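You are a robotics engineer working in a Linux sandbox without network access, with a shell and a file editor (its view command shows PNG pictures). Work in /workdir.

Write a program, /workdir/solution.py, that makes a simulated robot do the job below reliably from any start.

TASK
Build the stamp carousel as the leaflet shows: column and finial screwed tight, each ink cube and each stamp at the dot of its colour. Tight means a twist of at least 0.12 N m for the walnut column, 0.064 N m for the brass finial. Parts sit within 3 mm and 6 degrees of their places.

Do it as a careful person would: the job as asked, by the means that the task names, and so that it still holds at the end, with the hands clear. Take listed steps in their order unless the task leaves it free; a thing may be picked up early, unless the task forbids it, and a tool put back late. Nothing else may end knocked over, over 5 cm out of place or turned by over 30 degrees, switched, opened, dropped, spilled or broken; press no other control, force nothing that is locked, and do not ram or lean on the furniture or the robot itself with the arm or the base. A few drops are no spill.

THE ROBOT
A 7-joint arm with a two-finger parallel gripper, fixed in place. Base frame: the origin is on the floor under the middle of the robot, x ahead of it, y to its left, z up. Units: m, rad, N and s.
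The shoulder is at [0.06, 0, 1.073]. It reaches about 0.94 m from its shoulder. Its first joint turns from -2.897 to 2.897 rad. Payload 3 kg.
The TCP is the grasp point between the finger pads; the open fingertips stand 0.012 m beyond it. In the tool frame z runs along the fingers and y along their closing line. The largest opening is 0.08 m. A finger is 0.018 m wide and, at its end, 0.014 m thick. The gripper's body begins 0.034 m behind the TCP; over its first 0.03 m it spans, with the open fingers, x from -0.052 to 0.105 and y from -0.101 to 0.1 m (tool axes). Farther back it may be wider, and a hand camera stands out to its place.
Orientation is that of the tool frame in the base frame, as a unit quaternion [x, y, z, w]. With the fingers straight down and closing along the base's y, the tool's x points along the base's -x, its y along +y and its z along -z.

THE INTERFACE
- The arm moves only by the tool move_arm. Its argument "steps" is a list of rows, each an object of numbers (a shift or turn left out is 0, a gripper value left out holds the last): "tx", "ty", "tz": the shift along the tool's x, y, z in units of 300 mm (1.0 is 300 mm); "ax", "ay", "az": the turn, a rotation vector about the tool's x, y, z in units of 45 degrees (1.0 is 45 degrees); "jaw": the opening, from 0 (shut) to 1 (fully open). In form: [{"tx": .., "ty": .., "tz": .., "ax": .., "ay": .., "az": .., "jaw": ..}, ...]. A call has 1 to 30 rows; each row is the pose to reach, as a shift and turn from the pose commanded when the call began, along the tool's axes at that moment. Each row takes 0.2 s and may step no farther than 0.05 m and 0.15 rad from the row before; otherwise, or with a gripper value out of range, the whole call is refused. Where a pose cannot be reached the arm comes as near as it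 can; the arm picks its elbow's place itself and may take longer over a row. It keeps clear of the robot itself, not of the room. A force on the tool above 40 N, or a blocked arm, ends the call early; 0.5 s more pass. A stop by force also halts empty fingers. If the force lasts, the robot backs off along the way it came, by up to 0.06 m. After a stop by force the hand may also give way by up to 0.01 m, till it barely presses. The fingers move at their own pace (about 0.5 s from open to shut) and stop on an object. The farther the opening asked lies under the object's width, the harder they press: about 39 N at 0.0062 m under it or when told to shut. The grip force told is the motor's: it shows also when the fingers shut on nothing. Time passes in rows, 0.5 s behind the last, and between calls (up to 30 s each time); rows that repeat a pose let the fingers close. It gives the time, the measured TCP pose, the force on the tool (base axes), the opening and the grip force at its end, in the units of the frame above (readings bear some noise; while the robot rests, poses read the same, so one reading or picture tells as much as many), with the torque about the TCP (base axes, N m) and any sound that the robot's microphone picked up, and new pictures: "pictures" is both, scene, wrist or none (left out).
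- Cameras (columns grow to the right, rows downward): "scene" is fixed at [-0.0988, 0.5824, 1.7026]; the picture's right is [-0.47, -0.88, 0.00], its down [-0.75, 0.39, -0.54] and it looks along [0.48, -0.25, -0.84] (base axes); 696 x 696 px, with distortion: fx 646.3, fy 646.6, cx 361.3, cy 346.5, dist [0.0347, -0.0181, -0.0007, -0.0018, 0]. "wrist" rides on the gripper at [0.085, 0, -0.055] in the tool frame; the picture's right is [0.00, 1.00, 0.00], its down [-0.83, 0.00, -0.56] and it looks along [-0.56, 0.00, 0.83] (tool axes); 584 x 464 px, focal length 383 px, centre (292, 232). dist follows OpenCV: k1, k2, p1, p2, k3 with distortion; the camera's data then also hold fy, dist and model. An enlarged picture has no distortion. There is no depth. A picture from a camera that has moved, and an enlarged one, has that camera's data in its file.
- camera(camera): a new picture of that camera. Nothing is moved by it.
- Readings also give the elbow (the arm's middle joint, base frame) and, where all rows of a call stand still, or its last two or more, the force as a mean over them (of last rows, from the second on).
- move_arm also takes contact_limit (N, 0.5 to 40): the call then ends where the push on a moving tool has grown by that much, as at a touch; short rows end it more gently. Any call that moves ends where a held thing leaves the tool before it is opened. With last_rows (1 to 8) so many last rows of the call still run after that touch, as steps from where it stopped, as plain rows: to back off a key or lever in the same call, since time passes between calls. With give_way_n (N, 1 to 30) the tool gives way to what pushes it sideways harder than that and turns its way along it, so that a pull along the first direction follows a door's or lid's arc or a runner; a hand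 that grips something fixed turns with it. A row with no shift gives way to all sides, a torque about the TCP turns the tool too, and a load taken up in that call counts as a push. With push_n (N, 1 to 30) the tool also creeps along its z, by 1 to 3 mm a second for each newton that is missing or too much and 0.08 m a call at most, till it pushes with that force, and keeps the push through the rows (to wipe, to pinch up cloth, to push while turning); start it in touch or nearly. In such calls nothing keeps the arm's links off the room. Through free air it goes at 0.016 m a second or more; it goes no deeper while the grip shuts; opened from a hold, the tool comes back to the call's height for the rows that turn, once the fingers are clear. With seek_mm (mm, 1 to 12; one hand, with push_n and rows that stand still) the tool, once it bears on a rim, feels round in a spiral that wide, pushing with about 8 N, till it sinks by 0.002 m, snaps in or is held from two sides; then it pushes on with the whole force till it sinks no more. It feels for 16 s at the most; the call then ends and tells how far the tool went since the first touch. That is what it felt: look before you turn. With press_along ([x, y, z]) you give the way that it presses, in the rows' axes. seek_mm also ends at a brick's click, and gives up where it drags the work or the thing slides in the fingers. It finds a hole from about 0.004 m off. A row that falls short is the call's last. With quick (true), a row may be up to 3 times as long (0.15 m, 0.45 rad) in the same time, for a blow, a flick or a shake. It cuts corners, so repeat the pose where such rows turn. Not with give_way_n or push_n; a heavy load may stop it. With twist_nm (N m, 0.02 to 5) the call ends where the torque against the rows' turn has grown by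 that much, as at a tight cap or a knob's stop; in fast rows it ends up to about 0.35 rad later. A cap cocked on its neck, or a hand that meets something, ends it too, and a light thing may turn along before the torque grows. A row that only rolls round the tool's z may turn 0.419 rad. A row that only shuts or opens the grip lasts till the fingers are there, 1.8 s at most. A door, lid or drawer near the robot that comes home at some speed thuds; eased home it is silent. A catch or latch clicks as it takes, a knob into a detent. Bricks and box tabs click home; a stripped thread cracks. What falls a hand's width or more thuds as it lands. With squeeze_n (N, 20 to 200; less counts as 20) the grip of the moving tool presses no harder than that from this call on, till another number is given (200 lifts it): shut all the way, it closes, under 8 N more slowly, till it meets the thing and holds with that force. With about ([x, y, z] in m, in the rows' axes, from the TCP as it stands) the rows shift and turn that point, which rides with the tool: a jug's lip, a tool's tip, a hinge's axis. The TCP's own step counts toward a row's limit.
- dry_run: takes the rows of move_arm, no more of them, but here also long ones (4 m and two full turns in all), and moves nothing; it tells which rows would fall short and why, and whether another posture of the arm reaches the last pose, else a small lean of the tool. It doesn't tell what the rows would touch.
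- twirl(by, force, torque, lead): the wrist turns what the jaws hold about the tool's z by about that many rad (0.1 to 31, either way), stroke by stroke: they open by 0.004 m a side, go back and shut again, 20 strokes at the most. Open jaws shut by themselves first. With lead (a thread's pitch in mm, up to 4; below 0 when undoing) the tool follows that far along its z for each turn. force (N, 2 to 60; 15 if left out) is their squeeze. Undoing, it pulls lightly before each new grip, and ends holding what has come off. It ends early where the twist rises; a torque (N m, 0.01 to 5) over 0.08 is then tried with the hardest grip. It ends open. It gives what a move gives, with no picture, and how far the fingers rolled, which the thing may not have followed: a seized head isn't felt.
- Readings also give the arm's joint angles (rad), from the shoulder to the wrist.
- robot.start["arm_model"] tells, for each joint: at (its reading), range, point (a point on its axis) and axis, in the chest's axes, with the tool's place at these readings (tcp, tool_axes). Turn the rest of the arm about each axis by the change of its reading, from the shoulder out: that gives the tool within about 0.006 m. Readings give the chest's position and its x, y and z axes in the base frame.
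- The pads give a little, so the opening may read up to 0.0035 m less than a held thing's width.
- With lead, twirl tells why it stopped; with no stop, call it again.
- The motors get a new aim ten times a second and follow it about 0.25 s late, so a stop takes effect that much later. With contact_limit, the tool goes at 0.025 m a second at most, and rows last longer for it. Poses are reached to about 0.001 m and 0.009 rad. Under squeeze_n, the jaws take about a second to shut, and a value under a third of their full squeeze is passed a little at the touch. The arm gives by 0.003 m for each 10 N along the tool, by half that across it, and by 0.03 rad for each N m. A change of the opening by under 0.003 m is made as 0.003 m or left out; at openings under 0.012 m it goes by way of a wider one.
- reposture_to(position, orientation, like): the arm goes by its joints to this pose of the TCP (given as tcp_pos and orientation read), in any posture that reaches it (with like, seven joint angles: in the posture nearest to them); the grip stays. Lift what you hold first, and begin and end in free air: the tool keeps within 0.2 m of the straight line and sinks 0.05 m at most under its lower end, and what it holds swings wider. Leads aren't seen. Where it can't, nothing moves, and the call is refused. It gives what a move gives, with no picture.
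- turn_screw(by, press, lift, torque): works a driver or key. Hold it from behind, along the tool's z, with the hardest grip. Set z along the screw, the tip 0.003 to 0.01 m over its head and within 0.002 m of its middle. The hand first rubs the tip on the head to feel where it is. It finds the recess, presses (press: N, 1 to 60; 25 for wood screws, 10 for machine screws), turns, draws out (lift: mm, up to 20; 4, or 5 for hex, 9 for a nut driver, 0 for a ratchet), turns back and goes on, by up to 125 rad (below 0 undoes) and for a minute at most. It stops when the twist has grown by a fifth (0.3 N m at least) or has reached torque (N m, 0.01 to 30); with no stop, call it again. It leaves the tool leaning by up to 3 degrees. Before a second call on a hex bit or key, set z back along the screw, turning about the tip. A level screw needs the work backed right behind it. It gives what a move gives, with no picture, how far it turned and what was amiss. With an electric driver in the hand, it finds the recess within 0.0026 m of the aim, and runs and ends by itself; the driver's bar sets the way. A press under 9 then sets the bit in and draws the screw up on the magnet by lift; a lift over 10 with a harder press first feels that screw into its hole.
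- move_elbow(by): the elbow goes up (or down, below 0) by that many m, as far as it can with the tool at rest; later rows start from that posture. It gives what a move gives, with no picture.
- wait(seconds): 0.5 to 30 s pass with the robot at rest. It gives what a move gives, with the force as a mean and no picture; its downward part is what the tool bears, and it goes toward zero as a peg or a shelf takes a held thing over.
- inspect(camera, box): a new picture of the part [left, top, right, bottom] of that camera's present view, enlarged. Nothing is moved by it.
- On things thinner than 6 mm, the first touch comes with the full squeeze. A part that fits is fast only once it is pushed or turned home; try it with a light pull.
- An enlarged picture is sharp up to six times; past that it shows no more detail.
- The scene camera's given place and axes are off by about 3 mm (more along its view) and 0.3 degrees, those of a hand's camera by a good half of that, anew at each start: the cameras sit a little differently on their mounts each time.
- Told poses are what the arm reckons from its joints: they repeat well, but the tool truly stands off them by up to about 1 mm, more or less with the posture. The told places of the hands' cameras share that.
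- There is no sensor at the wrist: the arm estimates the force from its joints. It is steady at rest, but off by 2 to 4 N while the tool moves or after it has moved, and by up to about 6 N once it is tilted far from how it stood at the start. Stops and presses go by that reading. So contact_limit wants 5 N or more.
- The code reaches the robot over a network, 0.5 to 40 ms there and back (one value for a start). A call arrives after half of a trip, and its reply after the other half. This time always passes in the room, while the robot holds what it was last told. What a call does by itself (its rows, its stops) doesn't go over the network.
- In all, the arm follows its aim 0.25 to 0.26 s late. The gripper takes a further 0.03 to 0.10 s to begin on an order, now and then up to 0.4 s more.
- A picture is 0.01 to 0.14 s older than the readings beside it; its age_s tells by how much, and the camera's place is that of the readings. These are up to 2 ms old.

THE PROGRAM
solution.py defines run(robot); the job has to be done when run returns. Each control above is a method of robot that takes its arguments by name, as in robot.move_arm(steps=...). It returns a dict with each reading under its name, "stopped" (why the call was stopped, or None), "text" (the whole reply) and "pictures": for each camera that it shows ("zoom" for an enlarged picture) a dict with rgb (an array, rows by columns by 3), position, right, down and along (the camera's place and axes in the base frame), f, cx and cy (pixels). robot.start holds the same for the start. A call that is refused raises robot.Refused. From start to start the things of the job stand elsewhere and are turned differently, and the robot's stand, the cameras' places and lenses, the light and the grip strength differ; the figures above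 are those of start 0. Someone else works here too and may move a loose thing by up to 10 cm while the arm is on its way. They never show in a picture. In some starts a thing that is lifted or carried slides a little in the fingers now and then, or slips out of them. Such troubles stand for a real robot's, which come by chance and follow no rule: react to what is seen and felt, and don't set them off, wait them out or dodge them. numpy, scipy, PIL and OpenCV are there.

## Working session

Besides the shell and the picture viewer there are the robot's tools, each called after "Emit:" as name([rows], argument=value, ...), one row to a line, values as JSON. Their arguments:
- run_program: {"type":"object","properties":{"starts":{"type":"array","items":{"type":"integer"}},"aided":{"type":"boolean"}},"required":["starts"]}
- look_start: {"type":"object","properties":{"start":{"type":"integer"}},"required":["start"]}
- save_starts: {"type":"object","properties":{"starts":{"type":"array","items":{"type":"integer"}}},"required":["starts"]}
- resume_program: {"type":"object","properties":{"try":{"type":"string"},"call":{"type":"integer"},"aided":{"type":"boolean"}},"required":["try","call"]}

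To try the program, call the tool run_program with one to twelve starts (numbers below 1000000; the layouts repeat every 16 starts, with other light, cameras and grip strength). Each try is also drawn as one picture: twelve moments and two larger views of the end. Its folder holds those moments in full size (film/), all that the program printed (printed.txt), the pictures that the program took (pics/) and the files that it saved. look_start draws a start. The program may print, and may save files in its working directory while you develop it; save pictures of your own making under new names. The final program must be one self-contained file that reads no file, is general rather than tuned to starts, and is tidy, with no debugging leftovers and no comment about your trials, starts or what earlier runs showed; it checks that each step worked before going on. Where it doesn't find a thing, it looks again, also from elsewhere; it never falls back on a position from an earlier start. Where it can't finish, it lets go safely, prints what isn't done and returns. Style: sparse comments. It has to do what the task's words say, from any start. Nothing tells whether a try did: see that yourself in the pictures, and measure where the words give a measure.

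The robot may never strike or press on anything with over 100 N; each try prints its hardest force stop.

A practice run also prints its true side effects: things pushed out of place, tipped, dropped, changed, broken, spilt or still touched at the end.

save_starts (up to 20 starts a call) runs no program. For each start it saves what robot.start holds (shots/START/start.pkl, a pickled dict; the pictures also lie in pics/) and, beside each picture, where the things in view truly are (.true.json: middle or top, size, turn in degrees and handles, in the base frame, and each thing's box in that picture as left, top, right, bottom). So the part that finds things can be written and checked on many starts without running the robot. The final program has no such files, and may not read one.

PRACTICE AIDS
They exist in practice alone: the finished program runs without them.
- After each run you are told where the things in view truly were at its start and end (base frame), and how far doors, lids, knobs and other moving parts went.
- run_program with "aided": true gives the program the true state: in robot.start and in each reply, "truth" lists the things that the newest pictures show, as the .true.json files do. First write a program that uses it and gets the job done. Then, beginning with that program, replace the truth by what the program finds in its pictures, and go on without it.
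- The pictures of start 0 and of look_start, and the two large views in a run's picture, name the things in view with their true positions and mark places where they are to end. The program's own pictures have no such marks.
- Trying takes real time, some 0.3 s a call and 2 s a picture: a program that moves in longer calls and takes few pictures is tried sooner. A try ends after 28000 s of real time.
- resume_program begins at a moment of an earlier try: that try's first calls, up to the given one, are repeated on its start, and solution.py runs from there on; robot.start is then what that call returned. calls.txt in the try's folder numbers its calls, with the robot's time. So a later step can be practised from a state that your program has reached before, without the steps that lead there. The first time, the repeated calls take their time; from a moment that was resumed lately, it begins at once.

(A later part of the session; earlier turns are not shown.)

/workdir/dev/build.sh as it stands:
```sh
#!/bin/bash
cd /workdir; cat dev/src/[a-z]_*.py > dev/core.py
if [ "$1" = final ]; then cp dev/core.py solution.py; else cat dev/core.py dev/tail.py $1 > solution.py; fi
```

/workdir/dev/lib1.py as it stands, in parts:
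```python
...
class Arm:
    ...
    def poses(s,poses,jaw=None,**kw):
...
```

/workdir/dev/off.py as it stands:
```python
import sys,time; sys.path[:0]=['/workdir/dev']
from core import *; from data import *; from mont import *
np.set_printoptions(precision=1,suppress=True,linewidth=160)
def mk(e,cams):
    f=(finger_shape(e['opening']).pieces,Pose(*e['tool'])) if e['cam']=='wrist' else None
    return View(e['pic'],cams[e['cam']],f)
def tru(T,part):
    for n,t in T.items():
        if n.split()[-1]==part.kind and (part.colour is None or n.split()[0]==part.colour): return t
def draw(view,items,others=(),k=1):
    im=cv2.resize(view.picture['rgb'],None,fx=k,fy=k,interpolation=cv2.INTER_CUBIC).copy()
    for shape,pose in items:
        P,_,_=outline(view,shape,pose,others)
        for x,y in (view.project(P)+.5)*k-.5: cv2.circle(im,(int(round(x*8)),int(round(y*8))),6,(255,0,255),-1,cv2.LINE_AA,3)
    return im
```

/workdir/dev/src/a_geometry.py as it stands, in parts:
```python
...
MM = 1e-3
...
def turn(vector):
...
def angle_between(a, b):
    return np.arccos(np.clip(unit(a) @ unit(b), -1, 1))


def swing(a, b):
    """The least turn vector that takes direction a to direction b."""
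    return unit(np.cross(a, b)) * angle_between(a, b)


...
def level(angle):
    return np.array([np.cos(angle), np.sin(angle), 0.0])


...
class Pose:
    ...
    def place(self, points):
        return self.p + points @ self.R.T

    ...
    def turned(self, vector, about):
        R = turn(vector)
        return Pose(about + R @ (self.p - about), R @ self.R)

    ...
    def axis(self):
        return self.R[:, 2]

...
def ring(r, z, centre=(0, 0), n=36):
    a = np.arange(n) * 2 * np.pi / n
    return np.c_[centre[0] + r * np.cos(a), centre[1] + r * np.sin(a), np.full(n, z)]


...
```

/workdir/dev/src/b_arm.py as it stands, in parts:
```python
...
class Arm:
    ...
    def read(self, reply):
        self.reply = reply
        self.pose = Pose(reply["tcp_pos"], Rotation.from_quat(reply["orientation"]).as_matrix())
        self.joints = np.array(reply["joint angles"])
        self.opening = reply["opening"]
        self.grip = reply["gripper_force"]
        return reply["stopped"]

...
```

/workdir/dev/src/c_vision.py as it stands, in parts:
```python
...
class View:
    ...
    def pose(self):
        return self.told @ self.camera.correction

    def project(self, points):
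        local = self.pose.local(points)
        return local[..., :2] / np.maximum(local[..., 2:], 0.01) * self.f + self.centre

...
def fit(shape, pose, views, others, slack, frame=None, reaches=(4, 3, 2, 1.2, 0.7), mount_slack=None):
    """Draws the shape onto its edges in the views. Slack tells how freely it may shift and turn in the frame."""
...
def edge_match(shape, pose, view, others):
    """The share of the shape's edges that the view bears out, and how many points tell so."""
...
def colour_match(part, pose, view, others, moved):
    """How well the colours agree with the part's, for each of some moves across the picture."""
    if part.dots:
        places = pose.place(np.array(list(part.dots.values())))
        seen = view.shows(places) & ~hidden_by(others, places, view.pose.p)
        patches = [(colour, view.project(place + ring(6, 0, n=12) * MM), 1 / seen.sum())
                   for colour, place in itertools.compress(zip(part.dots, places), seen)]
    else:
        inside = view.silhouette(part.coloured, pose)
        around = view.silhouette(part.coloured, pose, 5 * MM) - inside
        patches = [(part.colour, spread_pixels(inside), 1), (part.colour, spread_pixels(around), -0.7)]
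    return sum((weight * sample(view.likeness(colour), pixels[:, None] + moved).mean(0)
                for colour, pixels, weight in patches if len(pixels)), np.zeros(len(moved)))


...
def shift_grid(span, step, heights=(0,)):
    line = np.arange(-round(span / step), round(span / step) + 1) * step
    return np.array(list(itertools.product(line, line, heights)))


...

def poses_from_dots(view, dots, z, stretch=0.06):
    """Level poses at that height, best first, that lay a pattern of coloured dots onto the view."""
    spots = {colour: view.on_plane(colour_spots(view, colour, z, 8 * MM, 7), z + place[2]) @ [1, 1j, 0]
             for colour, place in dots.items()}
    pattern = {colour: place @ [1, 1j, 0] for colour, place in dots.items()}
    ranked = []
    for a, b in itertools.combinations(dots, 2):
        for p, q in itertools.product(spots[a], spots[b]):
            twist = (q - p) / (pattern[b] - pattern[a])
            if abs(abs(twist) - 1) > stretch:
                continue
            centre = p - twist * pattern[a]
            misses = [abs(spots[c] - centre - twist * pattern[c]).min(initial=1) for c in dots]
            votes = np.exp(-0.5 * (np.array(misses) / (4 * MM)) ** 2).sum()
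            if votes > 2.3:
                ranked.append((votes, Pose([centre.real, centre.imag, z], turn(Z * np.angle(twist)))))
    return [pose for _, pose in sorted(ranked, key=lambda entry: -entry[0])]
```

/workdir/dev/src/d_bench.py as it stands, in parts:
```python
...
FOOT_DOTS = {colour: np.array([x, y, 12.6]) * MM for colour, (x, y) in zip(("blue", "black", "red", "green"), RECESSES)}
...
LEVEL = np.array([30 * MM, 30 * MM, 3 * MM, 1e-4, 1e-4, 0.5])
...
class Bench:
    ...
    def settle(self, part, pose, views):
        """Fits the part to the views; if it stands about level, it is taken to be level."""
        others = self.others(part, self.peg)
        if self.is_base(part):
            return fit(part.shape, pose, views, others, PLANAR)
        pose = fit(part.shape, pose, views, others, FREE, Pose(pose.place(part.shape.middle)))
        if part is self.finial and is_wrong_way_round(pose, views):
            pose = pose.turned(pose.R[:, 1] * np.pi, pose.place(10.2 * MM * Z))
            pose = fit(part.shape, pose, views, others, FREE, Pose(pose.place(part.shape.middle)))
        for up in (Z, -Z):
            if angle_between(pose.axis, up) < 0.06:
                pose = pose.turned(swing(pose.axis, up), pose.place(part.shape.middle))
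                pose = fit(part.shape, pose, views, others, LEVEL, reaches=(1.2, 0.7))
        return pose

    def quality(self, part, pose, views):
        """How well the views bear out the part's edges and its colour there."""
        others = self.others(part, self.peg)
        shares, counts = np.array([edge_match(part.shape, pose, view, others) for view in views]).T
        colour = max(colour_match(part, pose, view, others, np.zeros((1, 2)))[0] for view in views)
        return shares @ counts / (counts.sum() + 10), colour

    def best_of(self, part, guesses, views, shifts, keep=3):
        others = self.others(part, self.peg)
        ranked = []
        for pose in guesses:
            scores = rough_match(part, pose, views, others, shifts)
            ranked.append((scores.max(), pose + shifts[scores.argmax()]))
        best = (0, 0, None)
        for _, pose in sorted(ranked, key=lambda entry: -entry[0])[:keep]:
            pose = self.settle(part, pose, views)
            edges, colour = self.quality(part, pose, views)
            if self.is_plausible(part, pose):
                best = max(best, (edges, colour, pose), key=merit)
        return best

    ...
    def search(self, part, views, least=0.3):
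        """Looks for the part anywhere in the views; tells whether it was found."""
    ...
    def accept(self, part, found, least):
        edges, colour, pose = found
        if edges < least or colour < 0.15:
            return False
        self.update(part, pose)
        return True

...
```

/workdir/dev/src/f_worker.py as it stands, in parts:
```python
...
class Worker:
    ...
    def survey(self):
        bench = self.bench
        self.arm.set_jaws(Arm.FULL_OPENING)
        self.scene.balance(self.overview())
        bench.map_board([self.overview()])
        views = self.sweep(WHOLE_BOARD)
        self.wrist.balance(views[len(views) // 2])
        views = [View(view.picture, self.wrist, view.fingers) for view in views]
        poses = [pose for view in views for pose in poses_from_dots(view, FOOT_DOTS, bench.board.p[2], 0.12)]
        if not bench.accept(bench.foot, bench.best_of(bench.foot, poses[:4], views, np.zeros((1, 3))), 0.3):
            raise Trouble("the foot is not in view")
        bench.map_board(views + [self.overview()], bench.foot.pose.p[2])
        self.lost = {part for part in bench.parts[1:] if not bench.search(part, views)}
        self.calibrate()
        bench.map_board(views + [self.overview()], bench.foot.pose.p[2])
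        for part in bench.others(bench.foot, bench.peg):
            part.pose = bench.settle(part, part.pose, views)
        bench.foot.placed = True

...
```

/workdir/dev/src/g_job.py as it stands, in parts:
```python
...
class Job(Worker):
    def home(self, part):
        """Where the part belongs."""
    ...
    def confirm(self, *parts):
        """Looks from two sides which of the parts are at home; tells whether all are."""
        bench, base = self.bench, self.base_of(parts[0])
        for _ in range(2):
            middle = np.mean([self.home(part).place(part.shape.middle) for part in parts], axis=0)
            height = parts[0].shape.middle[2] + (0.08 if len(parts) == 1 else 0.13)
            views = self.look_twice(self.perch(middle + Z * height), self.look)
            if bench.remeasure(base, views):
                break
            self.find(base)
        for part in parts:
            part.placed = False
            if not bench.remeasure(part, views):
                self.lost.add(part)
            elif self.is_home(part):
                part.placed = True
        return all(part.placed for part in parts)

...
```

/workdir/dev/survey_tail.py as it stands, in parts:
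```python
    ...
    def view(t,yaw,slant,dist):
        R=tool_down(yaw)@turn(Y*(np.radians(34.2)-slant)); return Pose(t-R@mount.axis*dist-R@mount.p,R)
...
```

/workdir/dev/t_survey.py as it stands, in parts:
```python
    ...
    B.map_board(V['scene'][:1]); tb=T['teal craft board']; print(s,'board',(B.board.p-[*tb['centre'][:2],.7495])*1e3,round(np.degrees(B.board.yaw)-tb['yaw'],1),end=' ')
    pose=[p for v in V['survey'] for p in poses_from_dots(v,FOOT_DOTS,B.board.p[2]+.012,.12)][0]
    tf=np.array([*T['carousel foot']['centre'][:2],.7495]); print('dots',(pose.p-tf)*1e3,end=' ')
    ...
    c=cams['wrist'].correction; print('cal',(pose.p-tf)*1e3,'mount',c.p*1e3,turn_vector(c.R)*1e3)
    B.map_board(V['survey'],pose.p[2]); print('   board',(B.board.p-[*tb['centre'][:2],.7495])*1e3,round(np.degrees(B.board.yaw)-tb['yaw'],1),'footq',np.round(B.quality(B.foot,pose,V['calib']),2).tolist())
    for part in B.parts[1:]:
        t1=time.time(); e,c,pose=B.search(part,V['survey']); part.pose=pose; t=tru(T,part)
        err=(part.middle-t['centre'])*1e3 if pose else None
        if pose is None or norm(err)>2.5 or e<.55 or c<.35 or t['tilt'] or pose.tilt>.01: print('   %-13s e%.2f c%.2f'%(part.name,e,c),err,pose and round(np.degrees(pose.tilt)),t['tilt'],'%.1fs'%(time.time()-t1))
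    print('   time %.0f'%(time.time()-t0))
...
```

```bash
cd /workdir/dev; python3 - <<'E'
def sub(path, old, new):
    s=open(path).read(); assert s.count(old)==1, (path, old); open(path,'w').write(s.replace(old,new))
sub('src/c_vision.py','''        patches = [(colour, view.project(place + ring(6''','''        if not seen.any():
            return np.full(len(moved), 0.2)
        patches = [(colour, view.project(place + ring(6''')
sub('src/g_job.py','''                part.placed = True
''','''                part.pose = Pose([*part.pose.p[:2], self.home(part).p[2]], turn(Z * part.pose.yaw))
                part.placed = True
''')
s=open('t_survey.py').read()
s=s.replace("B.board.p[2]+.012,.12)][0]","B.board.p[2],.12)][0]")
s=s.replace("e,c,pose=B.search(part,V['survey']); part.pose=pose;","B.search(part,V['survey']); pose=part.pose; e,c=B.quality(part,pose,V['survey']) if pose else (0,0);")
s=s.replace("print('   board'","0 and print('   board'").replace("e<.55 or c<.35 or t['tilt'] or pose.tilt>.01","e<.5 or c<.35 or abs(t['tilt']-np.degrees(pose.tilt))>4")
open('t_survey.py','w').write(s)
E
./build.sh; timeout 550 python3 t_survey.py 2>&1 | cut -c1-170
```

```text
0 board [-69.2  66.7   2.9] 0.3 dots [-3.3 -0.1  2.9] fit [-1.2 -0.9  0.1] cal [0.4 0.2 0.9] mount [ 0.7  2.2 -0.1] [ 0.4 -2.1  0.6]
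   green cube    e0.66 c0.91 [-0.5  1.3 -2. ] 15 24 0.2s
   red cube      e0.65 c0.87 [ 0.3 -0.4  3.2] 5 0 0.1s
   time 3
14 board [ 0.1  2.5 -4.3] -0.3 dots [ 3.8  3.4 -4.3] fit [ 0.7  3.4 -0.4] cal [0.5 0.9 1.2] mount [-1.  -0.6  1.5] [ 3.2 -1.6 -2.9]
   wheel         e0.68 c0.87 [0.4 0.2 2.9] 0 0 0.4s
   black cube    e0.49 c0.71 [-0.3  0.6  0.4] 0 0 0.4s
   green cube    e0.52 c0.85 [1.8 0.3 1.9] 6 0 0.1s
   red cube      e0.68 c0.87 [-0.1  1.6  3. ] 14 0 0.1s
   brass finial  e0.70 c0.61 [-0.1  0.1  1.2] 175 180 0.2s
   time 3
17 board [-0.2  2.3  4.3] 0.0 dots [-7.7  2.2  4.3] fit [-2.9  1.3 -2.4] cal [-1.  -0.1 -1.1] mount [-1.8 -0.8 -2.2] [-2.8  0.8 -0.7]
   orange stamp  e0.34 c0.64 [-0.2  1.9  3.3] 93 112 0.9s
   black cube    e0.56 c0.81 [-1.1 -0.4 -1.8] 4 0 0.3s
   green cube    e0.70 c0.89 [-0.9 -1.  -4. ] 13 21 0.1s
   red cube      e0.64 c0.92 [ 0.3  1.5 -0.7] 15 0 0.1s
   time 4
20 board [ -6.8   3.3 -12.1] -0.0 dots [  9.    2.2 -12.1] fit [  8.4   3.6 -11.9] cal [  5.3   3.4 -11.9] mount [-0.9 -0.1 -0.2] [ 1.3  5.  -3.5]
   wheel         e0.70 c0.96 [-1.5 -2.4  2.5] 0 0 0.3s
   yellow stamp  e0.50 c0.81 [  1.7   4.7 -11.1] 0 0 0.1s
   orange stamp  e0.48 c0.73 [-2.   0.  -4.6] 0 0 0.1s
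   pink stamp    e0.45 c0.87 [-0.4  5.4 -8.5] 0 0 0.1s
   purple stamp  e0.38 c0.86 [-2.8  3.  -7.9] 0 0 0.1s
   blue stamp    e0.56 c0.78 [ -4.2   8.5 -10.9] 0 0 0.2s
   green stamp   e0.52 c0.70 [  0.8  -2.5 -10.3] 96 96 2.0s
   black cube    e0.00 c0.00 None None 0 0.3s
   blue cube     e0.51 c0.95 [-3.6  0.2 -3.4] 0 0 0.2s
   green cube    e0.61 c0.91 [-4.8 -2.1 -5.2] 0 0 0.3s
   red cube      e0.52 c0.94 [-4.7  1.1 -7.2] 5 0 0.2s
   walnut column e0.47 c0.57 [ 3.5  5.3 -9.6] 0 0 0.5s
   brass finial  e0.53 c0.63 [ 0.2 -0.5 -4.6] 0 0 0.1s
   time 5
29 board [ 0.2  0.6 -8.5] -0.1 dots [ 5.8  5.5 -8.5] fit [ 4.8  6.5 -7.7] cal [ 3.3  3.9 -9.3] mount [-0.6 -0.6  0.3] [ 4.7 -1.4  0.3]
   yellow stamp  e0.43 c0.89 [ 2.3  3.3 -8.8] 0 0 0.1s
   orange stamp  e0.36 c0.92 [ 0.7 -0.6 -6.7] 0 0 0.1s
   pink stamp    e0.00 c0.00 None None 0 0.1s
   purple stamp  e0.32 c0.88 [-1.8  3.9 -7.3] 0 0 0.1s
   blue stamp    e0.58 c0.91 [-2.8  6.5 -9.2] 0 0 0.2s
   green stamp   e0.61 c0.43 [ 4.9  0.8 -8.6] 93 95 1.6s
   black cube    e0.52 c0.76 [-0.3 -2.1  1.3] 0 0 0.3s
   green cube    e0.60 c0.59 [ 0.6 -0.4 -5. ] 0 0 0.2s
   red cube      e0.66 c0.87 [-1.2  0.4  1.4] 16 0 0.2s
   brass finial  e0.56 c0.79 [ 1.4 -0.2 -1.9] 12 0 0.1s
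   time 5
3 board [-3.7  0.5  3.3] 0.4 dots [-1.6 -2.2  3.3] fit [-0.1 -0.5  1.3] cal [-0.5 -0.2 -0.9] mount [-0.3  1.2  2.3] [ 3.4  1.1 -1.5]
   red cube      e0.64 c0.83 [-1.  -0.4  0.9] 6 0 0.2s
   time 4
6 board [-7.7 -2.3 -3.2] -0.1 dots [ 2.   1.1 -3.2] fit [-0.4  0.5  0.3] cal [-0.4 -0.3  0.8] mount [ 1.1 -1.   0.2] [-1.  -2.3  0.1]
   wheel         e0.80 c0.96 [-0.6 -0.3  2.5] 0 0 0.4s
   green cube    e0.64 c0.76 [ 0.1 -0.   3.2] 0 0 0.2s
   red cube      e0.65 c0.86 [-1.  -0.3  2.9] 6 0 0.1s
   time 3
9 board [ 8.7 -6.6  7. ] -0.0 dots [-1.5 -2.7  7. ] fit [ 1.8 -1.1  1.4] cal [0.1 0.1 0.2] mount [0.3 1.5 1.8] [1.7 2.4 2.6]
   red cube      e0.61 c0.85 [-0.7 -0.5  3. ] 10 0 0.1s
   time 3
```

```bash
cd /workdir/dev; cat t_close.py; cat data.py | head -30; cat mont.py
```

```text
from off import *
import pickle
want=sys.argv[1].split(','); ims=[]; lab=[]
for s,L,T in surveys():
    cams,board,poses=pickle.load(open(f'/tmp/sv{s}.pkl','rb')); B=Bench(np.array([.06,0,1.07])); B.board=board
    for p in B.parts: p.pose=poses[p.name]
    for part in B.parts:
        t=tru(T,part); V=[mk(e,cams) for e in L['pics'] if e['tag']==t['name']]
        if not V or not any(w in part.name for w in want): continue
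        t1=time.time(); g=[part.pose]
        if part.kind=='finial': g=[part.resting(r,0,B.ground(part.middle)) for r in (0,2)]
        for G in g:
            e,c,pose=B.best_of(part,[G],V,shift_grid(4*MM,1.5*MM,(-3*MM,0,3*MM)))
            print(s,'%-13s e%.2f c%.2f'%(part.name,e,c),(pose.place(part.shape.middle)-t['centre'])*1e3,'tilt',round(np.degrees(pose.tilt),1),t['tilt'],'yaw',round(wrap(np.degrees(pose.yaw)-t['yaw'],90),1),'z %.1f'%((pose.p[2]-board.p[2])*1e3),'%.1fs'%(time.time()-t1))
        if len(ims)<12: ims+=[draw(v,[(part.shape,pose)]) for v in V[:1+(len(want)==1 and part.kind=='stamp')]]; lab+=[s]*len(V)
mont([i[40:424,100:484] for i in ims],4,(440,440))
import pickle,glob,json,numpy as np,cv2
def truths(s):
    T={}
    for f in glob.glob(f'/workdir/shots/{s%16}/pics/*.true.json'):
        for t in json.load(open(f))['things']: T[t['name']]=t
    return T
def surveys():
    for d in sorted(glob.glob('/workdir/runs/010_start*')):
        s=int(d.split('start')[1]); L=pickle.load(open(d+'/log.pkl','rb')); T=truths(s)
        for p in L['pics']:
            for t in p['truth']: T[t['name']]=t
        yield s,L,T
def short(n):
    w=n.split(); return w[0]+' '+w[-1] if w[-1] in('cube','stamp') else w[-1]
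import cv2,numpy as np
def mont(ims,cols=3,size=(584,464),labels=None,path='/workdir/dev/t.png'):
    out=[]
    for i,im in enumerate(ims):
        im=np.ascontiguousarray(im)
        if im.ndim==2: im=np.dstack([im]*3)
        k=min(size[0]/im.shape[1],size[1]/im.shape[0]); im=cv2.resize(im.astype(np.uint8),None,fx=k,fy=k,interpolation=cv2.INTER_AREA if k<1 else cv2.INTER_CUBIC)
        c=np.zeros((size[1],size[0],3),np.uint8); c[:im.shape[0],:im.shape[1]]=im[:size[1],:size[0]]
        if labels: cv2.putText(c,str(labels[i]),(4,16),0,.5,(255,255,0),1,cv2.LINE_AA)
        out.append(c)
    while len(out)%cols: out.append(out[0]*0)
    cv2.imwrite(path,np.vstack([np.hstack(out[i:i+cols]) for i in range(0,len(out),cols)])[...,::-1])
```

```bash
cd /workdir/dev; python3 - <<'E'
def sub(path, old, new):
    s=open(path).read(); assert s.count(old)==1, (path, old); open(path,'w').write(s.replace(old,new))
sub('src/f_worker.py','''        poses = [pose for view in views for pose in poses_from_dots(view, FOOT_DOTS, bench.board.p[2], 0.12)]
        if not bench.accept(bench.foot, bench.best_of(bench.foot, poses[:4], views, np.zeros((1, 3))), 0.3):
''','''        poses = [pose for view, z in itertools.product(views, bench.board.p[2] + np.arange(-8, 9) * 4 * MM)
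                 for pose in poses_from_dots(view, FOOT_DOTS, z)[:1]]
        if not bench.accept(bench.foot, bench.best_of(bench.foot, poses, views, shift_grid(2 * MM, 2 * MM)), 0.3):
''')
sub('src/c_vision.py','def poses_from_dots(view, dots, z, stretch=0.06):','def poses_from_dots(view, dots, z):')
sub('src/c_vision.py','> stretch:','> 0.06:')
s=open('t_survey.py').read()
s=s.replace("pose=[p for v in V['survey'] for p in poses_from_dots(v,FOOT_DOTS,B.board.p[2],.12)][0]","pose=B.best_of(B.foot,[p for v in V['survey'] for z in B.board.p[2]+np.arange(-8,9)*4*MM for p in poses_from_dots(v,FOOT_DOTS,z)[:1]],V['survey'],shift_grid(2*MM,2*MM))[2]")
open('t_survey.py','w').write(s)
E
./build.sh; timeout 550 python3 t_survey.py 2>&1 | cut -c1-170 | grep -v cube; python3 t_close.py "red cube" 
```

```text
0 board [-69.2  66.7   2.9] 0.3 dots [-1.2 -0.9  0.1] fit [-1.2 -0.9  0.1] cal [0.4 0.2 0.9] mount [ 0.7  2.2 -0.1] [ 0.4 -2.1  0.6]
   time 5
14 board [ 0.1  2.5 -4.3] -0.3 dots [-1.4  2.9  2.7] fit [-1.4  2.9  2.7] cal [0.5 0.9 1.5] mount [-1.  -0.3  1.2] [ 3.6 -1.6 -2.9]
   wheel         e0.68 c0.87 [0.4 0.2 3.2] 0 0 0.4s
   orange stamp  e0.63 c0.74 [-0.   0.7  2.7] 0 0 0.1s
   brass finial  e0.68 c0.62 [-0.1  0.2  1.6] 175 180 0.2s
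   time 5
17 board [-0.2  2.3  4.3] 0.0 dots [-1.5  1.  -4. ] fit [-1.5  1.  -4. ] cal [-1.  -0.1 -1.3] mount [-1.8 -0.9 -2.1] [-3.   0.8 -0.7]
   orange stamp  e0.34 c0.67 [-0.3  1.8  3.1] 93 112 0.9s
   time 6
20 board [ -6.8   3.3 -12.1] -0.0 dots [ 0.3 -1.5  0.4] fit [ 0.3 -1.5  0.4] cal [0.7 0.1 0.8] mount [-0.1  1.6  0.3] [-0.2 -0.2 -0. ]
   pink stamp    e0.70 c0.82 [ 0.  -0.7  2.4] 0 0 0.1s
   time 7
29 board [ 0.2  0.6 -8.5] -0.1 dots [-1.9  1.9  2.5] fit [-1.9  1.9  2.5] cal [-0.4 -0.1  1.2] mount [ 0.2 -0.3  1.1] [ 3.9 -3.3  1.8]
   yellow stamp  e0.46 c0.80 [0.3 1.1 1.6] 0 0 0.1s
   orange stamp  e0.57 c0.86 [0.4 0.  2.5] 0 0 0.1s
   pink stamp    e0.62 c0.87 [-1.5 -0.3  3.1] 0 0 0.2s
   time 6
3 board [-3.7  0.5  3.3] 0.4 dots [-0.1 -0.5  1.3] fit [-0.1 -0.5  1.3] cal [-0.5 -0.2 -0.9] mount [-0.3  1.2  2.3] [ 3.4  1.1 -1.5]
   time 6
6 board [-7.7 -2.3 -3.2] -0.1 dots [-0.4  0.5  0.3] fit [-0.4  0.5  0.3] cal [-0.4 -0.3  0.8] mount [ 1.1 -1.   0.2] [-1.  -2.3  0.1]
   wheel         e0.80 c0.96 [-0.6 -0.3  2.5] 0 0 0.4s
   time 5
9 board [ 8.7 -6.6  7. ] -0.0 dots [ 1.8 -1.   1.4] fit [ 1.8 -1.   1.4] cal [0.1 0.1 0.2] mount [0.3 1.5 1.8] [1.7 2.4 2.6]
   time 5Traceback (most recent call last):
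  File "/workdir/dev/t_close.py", line 16, in <module>
    mont([i[40:424,100:484] for i in ims],4,(440,440))
    ~~~~^^^^^^^^^^^^^^^^^^^^^^^^^^^^^^^^^^^^^^^^^^^^^^
  File "/workdir/dev/mont.py", line 12, in mont
    cv2.imwrite(path,np.vstack([np.hstack(out[i:i+cols]) for i in range(0,len(out),cols)])[...,::-1])
                     ~~~~~~~~~^^^^^^^^^^^^^^^^^^^^^^^^^^^^^^^^^^^^^^^^^^^^^^^^^^^^^^^^^^^^
    return _nx.concatenate(arrs, 0, dtype=dtype, casting=casting)
           ~~~~~~~~~~~~~~~^^^^^^^^^^^^^^^^^^^^^^^^^^^^^^^^^^^^^^^
ValueError: need at least one array to concatenate
```

View /workdir/dev/t.png

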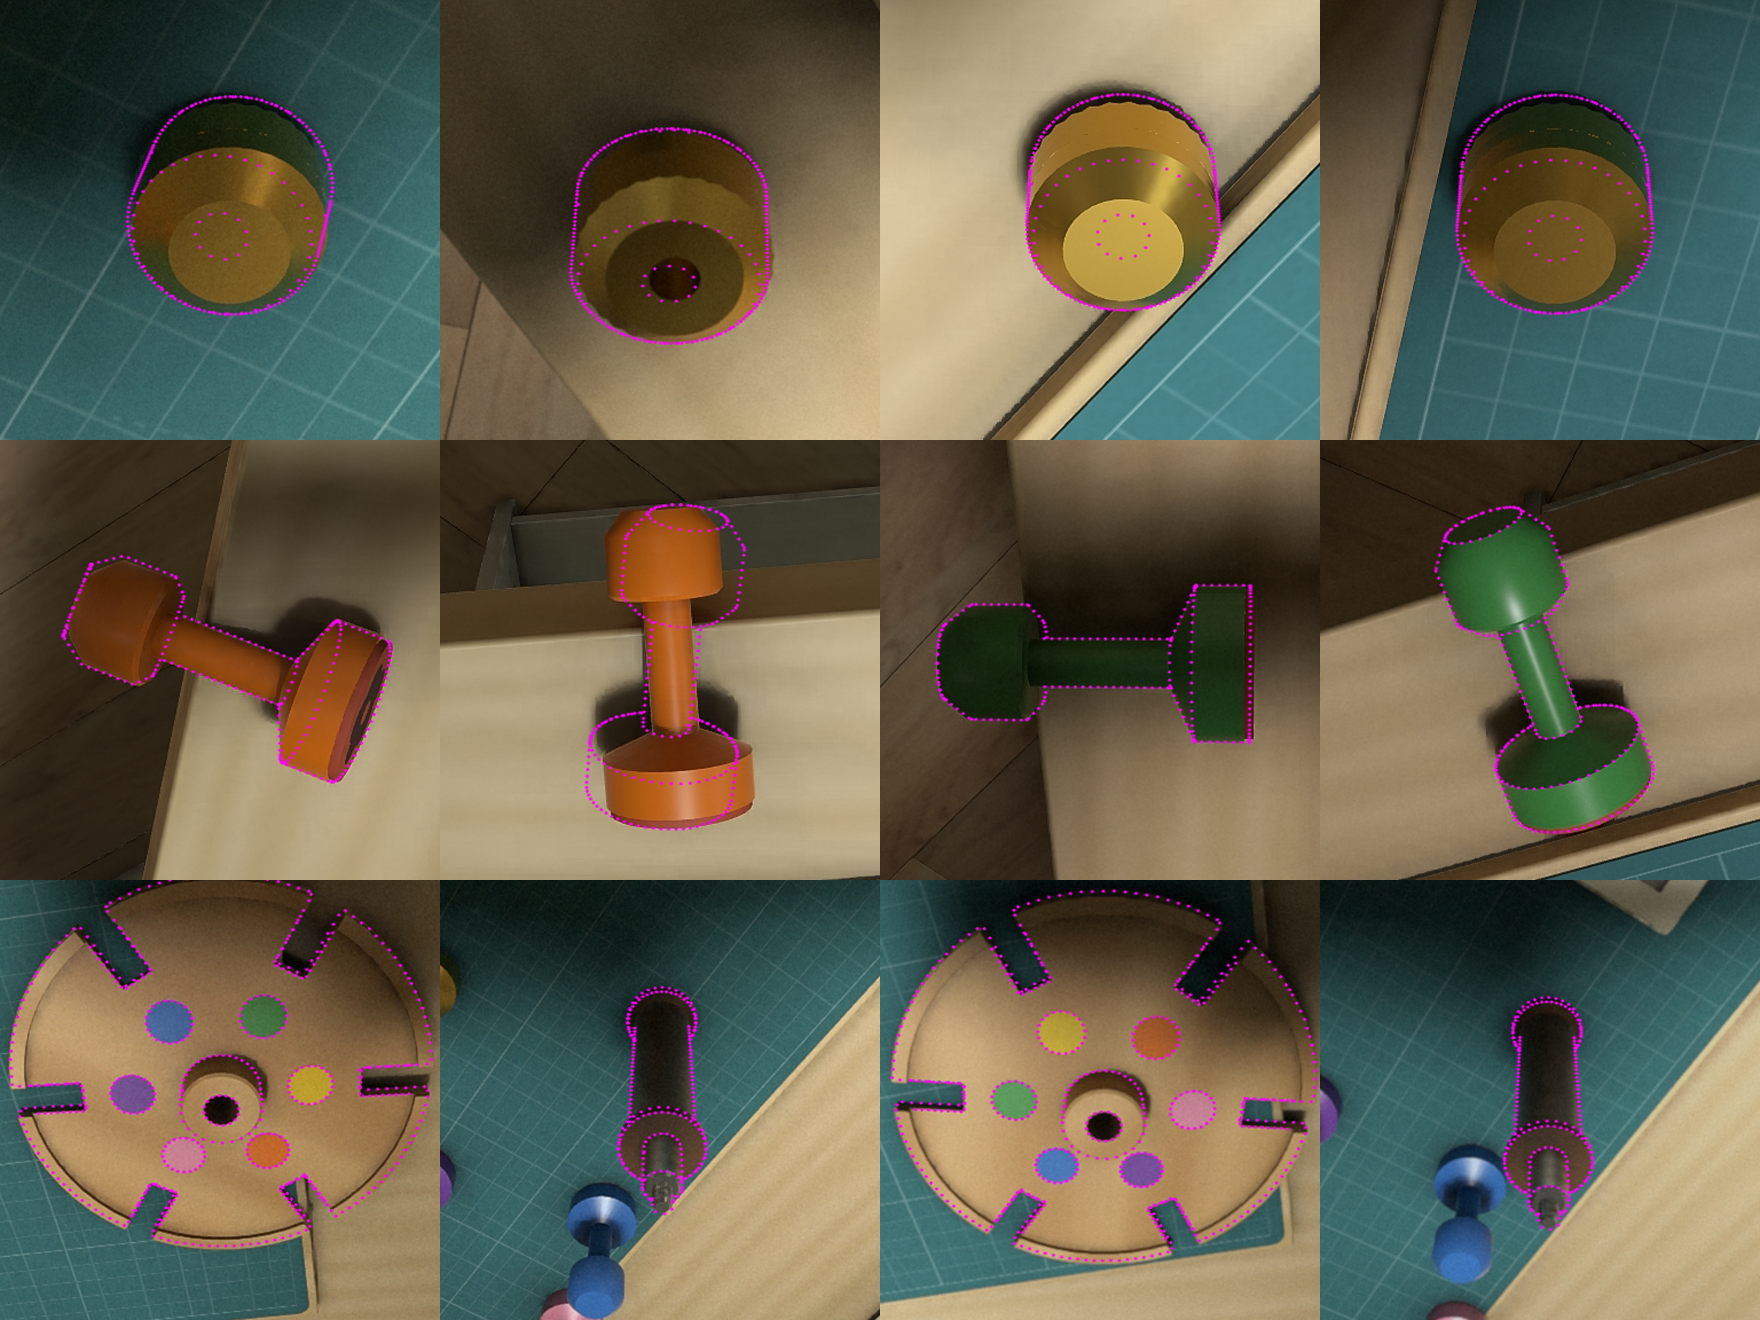

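```bash
cd /workdir/dev; sed -i 's/mont(\[i\[40:424,100:484\] for i in ims\],4,(440,440))/mont([i[90:374,150:434] for i in ims[:8]],4,(300,300))/' t_close.py; python3 t_close.py cube
```

```text
0 black cube    e0.80 c0.81 [0.6 0.5 1.1] tilt 0.0 0 yaw 0.5 z -0.8 0.1s
0 green cube    e0.71 c0.92 [ 0.8 -0.1  2.1] tilt 24.5 24 yaw -6.1 z 0.2 0.1s
14 black cube    e0.64 c0.72 [-0.6  1.   1.4] tilt 0.0 0 yaw -0.1 z -1.1 0.1s
17 black cube    e0.76 c0.81 [-0.7 -0.1 -0.9] tilt 0.0 0 yaw -0.3 z -0.6 0.1s
17 green cube    e0.71 c0.93 [ 0.2 -0.8 -1.8] tilt 18.5 21 yaw 0.0 z -2.9 0.1s
20 black cube    e0.81 c0.83 [0.2 0.  1.1] tilt 0.0 0 yaw -0.5 z -0.7 0.1s
29 black cube    e0.72 c0.81 [-0.8 -0.9  1.1] tilt 0.0 0 yaw -0.1 z -1.1 0.1s
3 black cube    e0.74 c0.78 [-0.9  0.8 -0.7] tilt 0.0 0 yaw 0.3 z -0.8 0.1s
3 green cube    e0.83 c0.84 [-0.9 -0.2 -0.5] tilt 18.0 18 yaw 0.1 z -3.0 0.1s
6 black cube    e0.81 c0.77 [0.4 0.3 1.6] tilt 0.0 0 yaw -0.6 z -0.2 0.1s
9 black cube    e0.75 c0.79 [0.7 0.6 1.2] tilt 0.0 0 yaw 0.1 z -0.0 0.1s
```

View /workdir/dev/t.png

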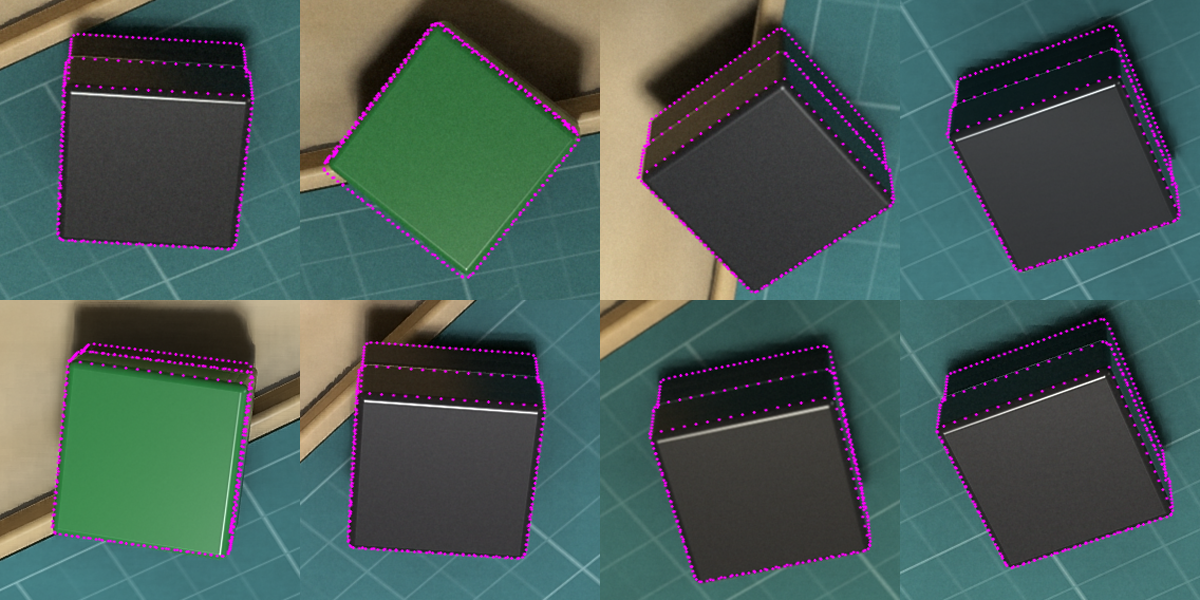

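```bash
cd /workdir/dev; python3 - <<'E'
s=open('src/d_bench.py').read()
i=s.index('        for up in (Z, -Z):'); j=s.index('    def best_of(')
s=s[:i]+'''        up = Z * np.sign(pose.axis[2])
        lean = angle_between(pose.axis, up)
        if lean > 0.4:
            return pose
        levelled = pose.turned(swing(pose.axis, up), pose.place(part.shape.middle))
        levelled = fit(part.shape, levelled, views, others, LEVEL, reaches=(2, 1.2, 0.7))
        gain = self.edge_share(part, pose, views) - self.edge_share(part, levelled, views)
        return pose if lean > 0.06 and gain > 0.05 else levelled

    def edge_share(self, part, pose, views):
        others = self.others(part, self.peg)
        shares, counts = np.array([edge_match(part.shape, pose, view, others) for view in views]).T
        return shares @ counts / (counts.sum() + 10)

    def quality(self, part, pose, views):
        """How well the views bear out the part's edges and its colour there."""
        others = self.others(part, self.peg)
        colour = max(colour_match(part, pose, view, others, np.zeros((1, 2)))[0] for view in views)
        return self.edge_share(part, pose, views), colour

'''+s[j:]
s=s.replace("Fits the part to the views; if it stands about level, it is taken to be level.","Fits the part to the views; it is taken to be level unless they speak against that.")
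open('src/d_bench.py','w').write(s)
E
./build.sh; timeout 550 python3 t_survey.py 2>&1 | cut -c1-170 | grep cube
```

```text
   green cube    e0.66 c0.94 [-0.5  1.3 -2. ] 15 24 0.2s
   red cube      e0.63 c0.86 [-0.2 -0.2  3.4] 0 0 0.2s
   black cube    e0.49 c0.73 [-0.3  0.7  0.8] 0 0 0.4s
   green cube    e0.49 c0.86 [2.2 1.3 5.5] 0 0 0.2s
   red cube      e0.68 c0.87 [-0.1  1.6  3.3] 14 0 0.2s
   green cube    e0.70 c0.89 [-0.9 -1.1 -4.2] 13 21 0.2s
   red cube      e0.69 c0.85 [-0.1  0.7  1.8] 8 0 0.2s
   red cube      e0.68 c0.90 [-0.6  0.7  2. ] 14 0 0.2s
   green cube    e0.64 c0.80 [ 0.1 -0.   3.2] 0 0 0.3s
   red cube      e0.63 c0.86 [-0.9 -0.3  2.6] 0 0 0.2s
```

Emit:
run_program(starts=[2,9], aided=true)

```text
start 2: the program ran to its end; ended at 2668 s after 1965 calls; force stops 0; side effects: none; picture: runs/013_start2/film.png
truly, at the start (base frame, m): carousel foot middle [0.276, 0.546, 0.764], turned 0.0 degrees; red ink cube middle [0.141, 0.551, 0.759], turned 8.0 degrees; green ink cube middle [0.133, 0.407, 0.759], turned -38.0 degrees; blue ink cube middle [0.141, 0.621, 0.759], turned 8.0 degrees; black ink cube middle [0.141, 0.476, 0.759], turned -6.0 degrees; notched wheel middle [-0.087, 0.59, 0.759], turned -90.0 degrees; pink flower stamp middle [0.586, 0.611, 0.781], turned 0.0 degrees; orange flower stamp middle [0.508, 0.436, 0.781], turned -21.0 degrees; yellow flower stamp middle [0.591, 0.531, 0.781], turned 0.0 degrees; green flower stamp middle [0.636, 0.455, 0.781], turned 155.0 degrees; blue flower stamp middle [0.491, 0.636, 0.781], turned -89.0 degrees; purple flower stamp middle [0.521, 0.562, 0.781], turned 136.0 degrees; walnut column middle [0.411, 0.606, 0.811], turned 0.0 degrees; brass finial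 middle [0.412, 0.424, 0.759], turned 97.0 degrees; teal craft board middle [0.276, 0.536, 0.751], turned 0.0 degrees
truly, at the end (base frame, m): carousel foot middle [0.276, 0.546, 0.764], turned 0.0 degrees; red ink cube middle [0.232, 0.503, 0.771], turned 0.0 degrees; green ink cube middle [0.321, 0.502, 0.771], turned -90.0 degrees; blue ink cube middle [0.32, 0.59, 0.771], turned -90.0 degrees; black ink cube middle [0.232, 0.591, 0.771], turned 0.0 degrees; notched wheel middle [0.276, 0.546, 0.872], turned 0.0 degrees; pink flower stamp middle [0.276, 0.486, 0.853], turned -8.0 degrees; orange flower stamp middle [0.33, 0.517, 0.853], turned -164.0 degrees; yellow flower stamp middle [0.329, 0.578, 0.853], turned 130.0 degrees; green flower stamp middle [0.277, 0.607, 0.853], turned -40.0 degrees; blue flower stamp middle [0.224, 0.577, 0.853], turned 168.0 degrees; purple flower stamp middle [0.225, 0.518, 0.853], turned 66.0 degrees; walnut column middle [0.276, 0.546, 0.829], turned 56.0 degrees; brass finial middle [0.276, 0.546, 0.893], turned 121.0 degrees; teal craft board middle [0.276, 0.536, 0.751], turned 0.0 degrees
Mishap: the black cube is not in its place
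Mishap: the hand cannot get at the black cube
Mishap: the black cube cannot be taken
Mishap: the black cube cannot be taken
Mishap: the black cube cannot be taken
Mishap: the black cube cannot be taken
Mishap: the foot is nowhere to be seen
Mishap: the foot is not where it was
Mishap: the orange stamp is not in its place
Mishap: the orange stamp is not in its place
Mishap: the orange stamp slipped out of the fingers
Mishap: the orange stamp slipped out of the fingers
Mishap: the orange stamp is not in its place
Mishap: the orange stamp is not in its place
Mishap: the wheel is not where it was
Not in place: orange stamp, black cube

start 9: the program ran to its end; ended at 2421 s after 1838 calls; force stops 0; side effects: none; picture: runs/013_start9/film.png
truly, at the start (base frame, m): carousel foot middle [0.17, 0.511, 0.764], turned 0.0 degrees; red ink cube middle [0.035, 0.516, 0.759], turned 8.0 degrees; green ink cube middle [-0.011, 0.389, 0.759], turned 113.0 degrees; blue ink cube middle [0.022, 0.63, 0.759], turned 54.0 degrees; black ink cube middle [0.011, 0.458, 0.759], turned 166.0 degrees; notched wheel middle [-0.162, 0.473, 0.759], turned 56.0 degrees; pink flower stamp middle [0.48, 0.576, 0.781], turned 0.0 degrees; orange flower stamp middle [0.368, 0.384, 0.781], turned 38.0 degrees; yellow flower stamp middle [0.503, 0.484, 0.781], turned -174.0 degrees; green flower stamp middle [0.437, 0.375, 0.781], turned 126.0 degrees; blue flower stamp middle [0.385, 0.581, 0.781], turned 0.0 degrees; purple flower stamp middle [0.39, 0.501, 0.781], turned 0.0 degrees; walnut column middle [0.305, 0.571, 0.811], turned 0.0 degrees; brass finial middle [0.305, 0.451, 0.759], turned 0.0 degrees; teal craft board middle [0.17, 0.501, 0.751], turned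 0.0 degrees
truly, at the end (base frame, m): carousel foot middle [0.17, 0.511, 0.764], turned 0.0 degrees; red ink cube middle [0.126, 0.467, 0.771], turned 0.0 degrees; green ink cube middle [0.214, 0.468, 0.771], turned 90.0 degrees; blue ink cube middle [0.214, 0.556, 0.771], turned -90.0 degrees; black ink cube middle [0.126, 0.556, 0.771], turned 90.0 degrees; notched wheel middle [0.17, 0.512, 0.872], turned -2.0 degrees; pink flower stamp middle [0.168, 0.452, 0.853], turned -12.0 degrees; orange flower stamp middle [0.222, 0.48, 0.853], turned 90.0 degrees; yellow flower stamp middle [0.224, 0.54, 0.853], turned -52.0 degrees; green flower stamp middle [0.171, 0.572, 0.853], turned -57.0 degrees; blue flower stamp middle [0.119, 0.543, 0.853], turned -120.0 degrees; purple flower stamp middle [0.117, 0.484, 0.853], turned -72.0 degrees; walnut column middle [0.17, 0.511, 0.829], turned 55.0 degrees; brass finial middle [0.17, 0.511, 0.893], turned -1.0 degrees; teal craft board middle [0.17, 0.501, 0.751], turned 0.0 degrees
Mishap: the black cube is not in its place
Mishap: the black cube cannot be taken
Mishap: the black cube cannot be taken
Mishap: the black cube cannot be taken
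Mishap: the black cube cannot be taken
Mishap: the black cube cannot be taken
Mishap: the wheel is not as expected in the fingers
Not in place: black cube
```

```bash
cd /workdir; dev/lg 013_start9 40 110; G="lowered|caught|twirl|STEP" W=250 dev/lg 013_start9 | tail -52
```

```text
 40 48.1 see black cube e0.75 c0.13 [12.3 458.5 761.4] t0.0 y76.2 ERR [1.3 0.5 2.4] tt0
 47 57.8 see black cube e0.53 c0.81 [11.5 458.2 758.9] t0.0 y76.2 ERR [0.5 0.2 -0.1] tt0
 53 67.9 see black cube e0.73 c0.03 [12. 458.7 760.8] t0.0 y76.4 ERR [1. 0.7 1.8] tt0
 53 67.9 FIND black cube
 54 67.9 see black cube e0.62 c0.09 [11.6 458.8 760.6] t180.0 y-104.7 ERR [0.6 0.8 1.6] tt0
 61 76.3 see black cube e0.52 c0.76 [11.3 458.4 758.6] t0.0 y76.1 ERR [0.3 0.4 -0.4] tt0
 67 86.4 see black cube e0.74 c0.03 [11.9 458.8 760.4] t0.0 y76.1 ERR [0.9 0.8 1.4] tt0
 67 86.4 FIND black cube
 68 86.4 see black cube e0.28 c0.02 [70.1 448.5 767. ] t89.6 y98.5 ERR [59.1 -9.5 8. ] tt0
 75 94.5 see black cube e0.50 c0.77 [11.3 458.4 759.1] t0.0 y76.2 ERR [0.3 0.4 0.1] tt0
 81 104.6 see black cube e0.75 c0.03 [11.6 458.5 760.6] t0.0 y76.1 ERR [0.6 0.5 1.6] tt0
 81 104.6 FIND black cube
 82 104.6 see black cube e0.27 c0.12 [75. 453. 765.5] t96.6 y-173.5 ERR [64. -5. 6.5] tt0
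 89 113.1 see black cube e0.51 c0.76 [11.1 458.2 758.4] t0.0 y76.3 ERR [0.1 0.2 -0.6] tt0
 95 121.8 see black cube e0.73 c0.04 [11.7 459. 760.2] t0.0 y76.1 ERR [0.7 1. 1.2] tt0
 95 121.8 FIND black cube
 96 121.8 see black cube e0.71 c0.07 [11.5 458.3 761.1] t0.0 y-13.1 ERR [0.5 0.3 2.1] tt0
 103 130.3 see black cube e0.51 c0.74 [10.9 458.4 758.6] t0.0 y-13.8 ERR [-0.1 0.4 -0.4] tt0
 109 140.4 see black cube e0.74 c0.04 [11.6 458.7 760.7] t0.0 y-13.8 ERR [0.6 0.7 1.7] tt0
 109 140.4 FIND black cube
 110 140.4 see black cube e0.62 c0.05 [10.8 457.7 762.2] t166.4 y-102.4 ERR [-0.2 -0.3 3.2] tt0
1249 1532.3 STEP install red cube
1272 1555.6 lowered to 5.9
1280 1561.3 lowered to 6.1
1288 1567.0 lowered to 6.2
1296 1573.4 lowered to 0.6
1303 1580.9 STEP install walnut column
1323 1602.4 lowered to 0.5
1326 1608.3 caught True
1332 1646.8 twirl [168.8 511.2 868. ] F [-1.5, -0.8, -0.8] op 0.0418 ['fingers rolled: 10.001', 'strokes: 4'] q [1.4 0.3 -0. 2.3 0. 0.6 2. ]
1342 1688.8 twirl [169.4 511.5 864.9] F [-2.7, -1.1, -2.0] op 0.0418 ['fingers rolled: 10.001', 'strokes: 4'] q [1.2 0.3 0.1 2.3 -0.1 0.6 2. ]
1352 1716.4 twirl [170.1 511.2 864. ] F [-0.6, -0.2, -2.0] op 0.0418 ['fingers rolled: 2.723', 'strokes: 3', 'stopped: the twist at the wrist rose to the torque asked for'] q [1.1 0.3 0.3 2.3 -0.1 0.6 0.4]
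1361 1736.5 twirl [169.7 510.9 865.2] F [-1.7, -0.7, -1.8] op 0.0418 ['fingers rolled: 0.017', 'strokes: 2', 'stopped: the twist at the wrist rose to the torque asked for'] q [0.8 0.3 0.5 2.3 -0.3 0.6 -1.5]
1368 1743.9 STEP install wheel
1390 1773.5 lowered to -1.2
1428 1822.1 lowered to 21.3
1436 1828.2 lowered to 30.6
1441 1832.7 lowered to 21.9
1449 1839.7 lowered to 21.8
1457 1845.8 lowered to 29.8
1462 1851.0 lowered to 21.4
1468 1855.7 lowered to 30.3
1476 1862.6 lowered to 21.2
1484 1869.7 lowered to 21.3
1492 1875.8 lowered to 30.3
1497 1882.4 lowered to 1.1
1504 1890.4 STEP install brass finial
1529 1916.7 lowered to 0.8
1532 1922.6 caught True
1542 1971.5 twirl [170.6 511. 903.6] F [-2.5, -1.7, -0.1] op 0.0391 ['fingers rolled: 10.001', 'strokes: 5'] q [0.6 0.3 0.7 2.3 -0.3 0.7 -1. ]
1551 2017.0 twirl [170.4 511.1 902.2] F [-1.5, 0.3, -0.9] op 0.04 ['fingers rolled: 10.001', 'strokes: 5'] q [0.6 0.3 0.8 2.3 -0.3 0.6 -1. ]
1559 2061.8 twirl [170.3 511. 899.5] F [-1.8, -1.0, -0.5] op 0.0406 ['fingers rolled: 10.001', 'strokes: 5'] q [0.6 0.3 0.8 2.3 -0.3 0.6 -1. ]
1568 2095.6 twirl [170.2 510.8 898.6] F [-2.4, 0.6, 0.0] op 0.0397 ['fingers rolled: 5.341', 'strokes: 4', 'stopped: the twist at the wrist rose to the torque asked for'] q [0.7 0.2 0.6 2.3 -0.2 0.6 -0.1]
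1577 2115.8 twirl [170.4 511. 898.2] F [-3.2, -0.1, -0.5] op 0.0403 ['fingers rolled: 0.035', 'strokes: 2', 'stopped: the twist at the wrist rose to the torque asked for'] q [0.6 0.3 0.7 2.3 -0.3 0.6 -1.4]
1584 2122.8 STEP install yellow stamp
1619 2162.2 lowered to 0.4
1626 2169.6 STEP install orange stamp
1656 2204.2 lowered to -0.0
1663 2211.4 STEP install pink stamp
1692 2244.1 lowered to 0.3
1699 2251.4 STEP install purple stamp
1729 2285.6 lowered to 0.3
1736 2293.0 STEP install blue stamp
1761 2326.3 lowered to -1.0
1768 2333.7 STEP install green stamp
1799 2369.9 lowered to -0.1
1806 2377.1 STEP confirm yellow stamp orange stamp pink stamp purple stamp blue stamp green stamp
1811 2382.6 STEP install orange stamp
1816 2390.0 STEP install pink stamp
1820 2394.8 STEP install purple stamp
1824 2399.5 STEP install blue stamp
1828 2404.3 STEP confirm yellow stamp orange stamp pink stamp purple stamp blue stamp green stamp
1835 2414.2 STEP sweep [0]
```

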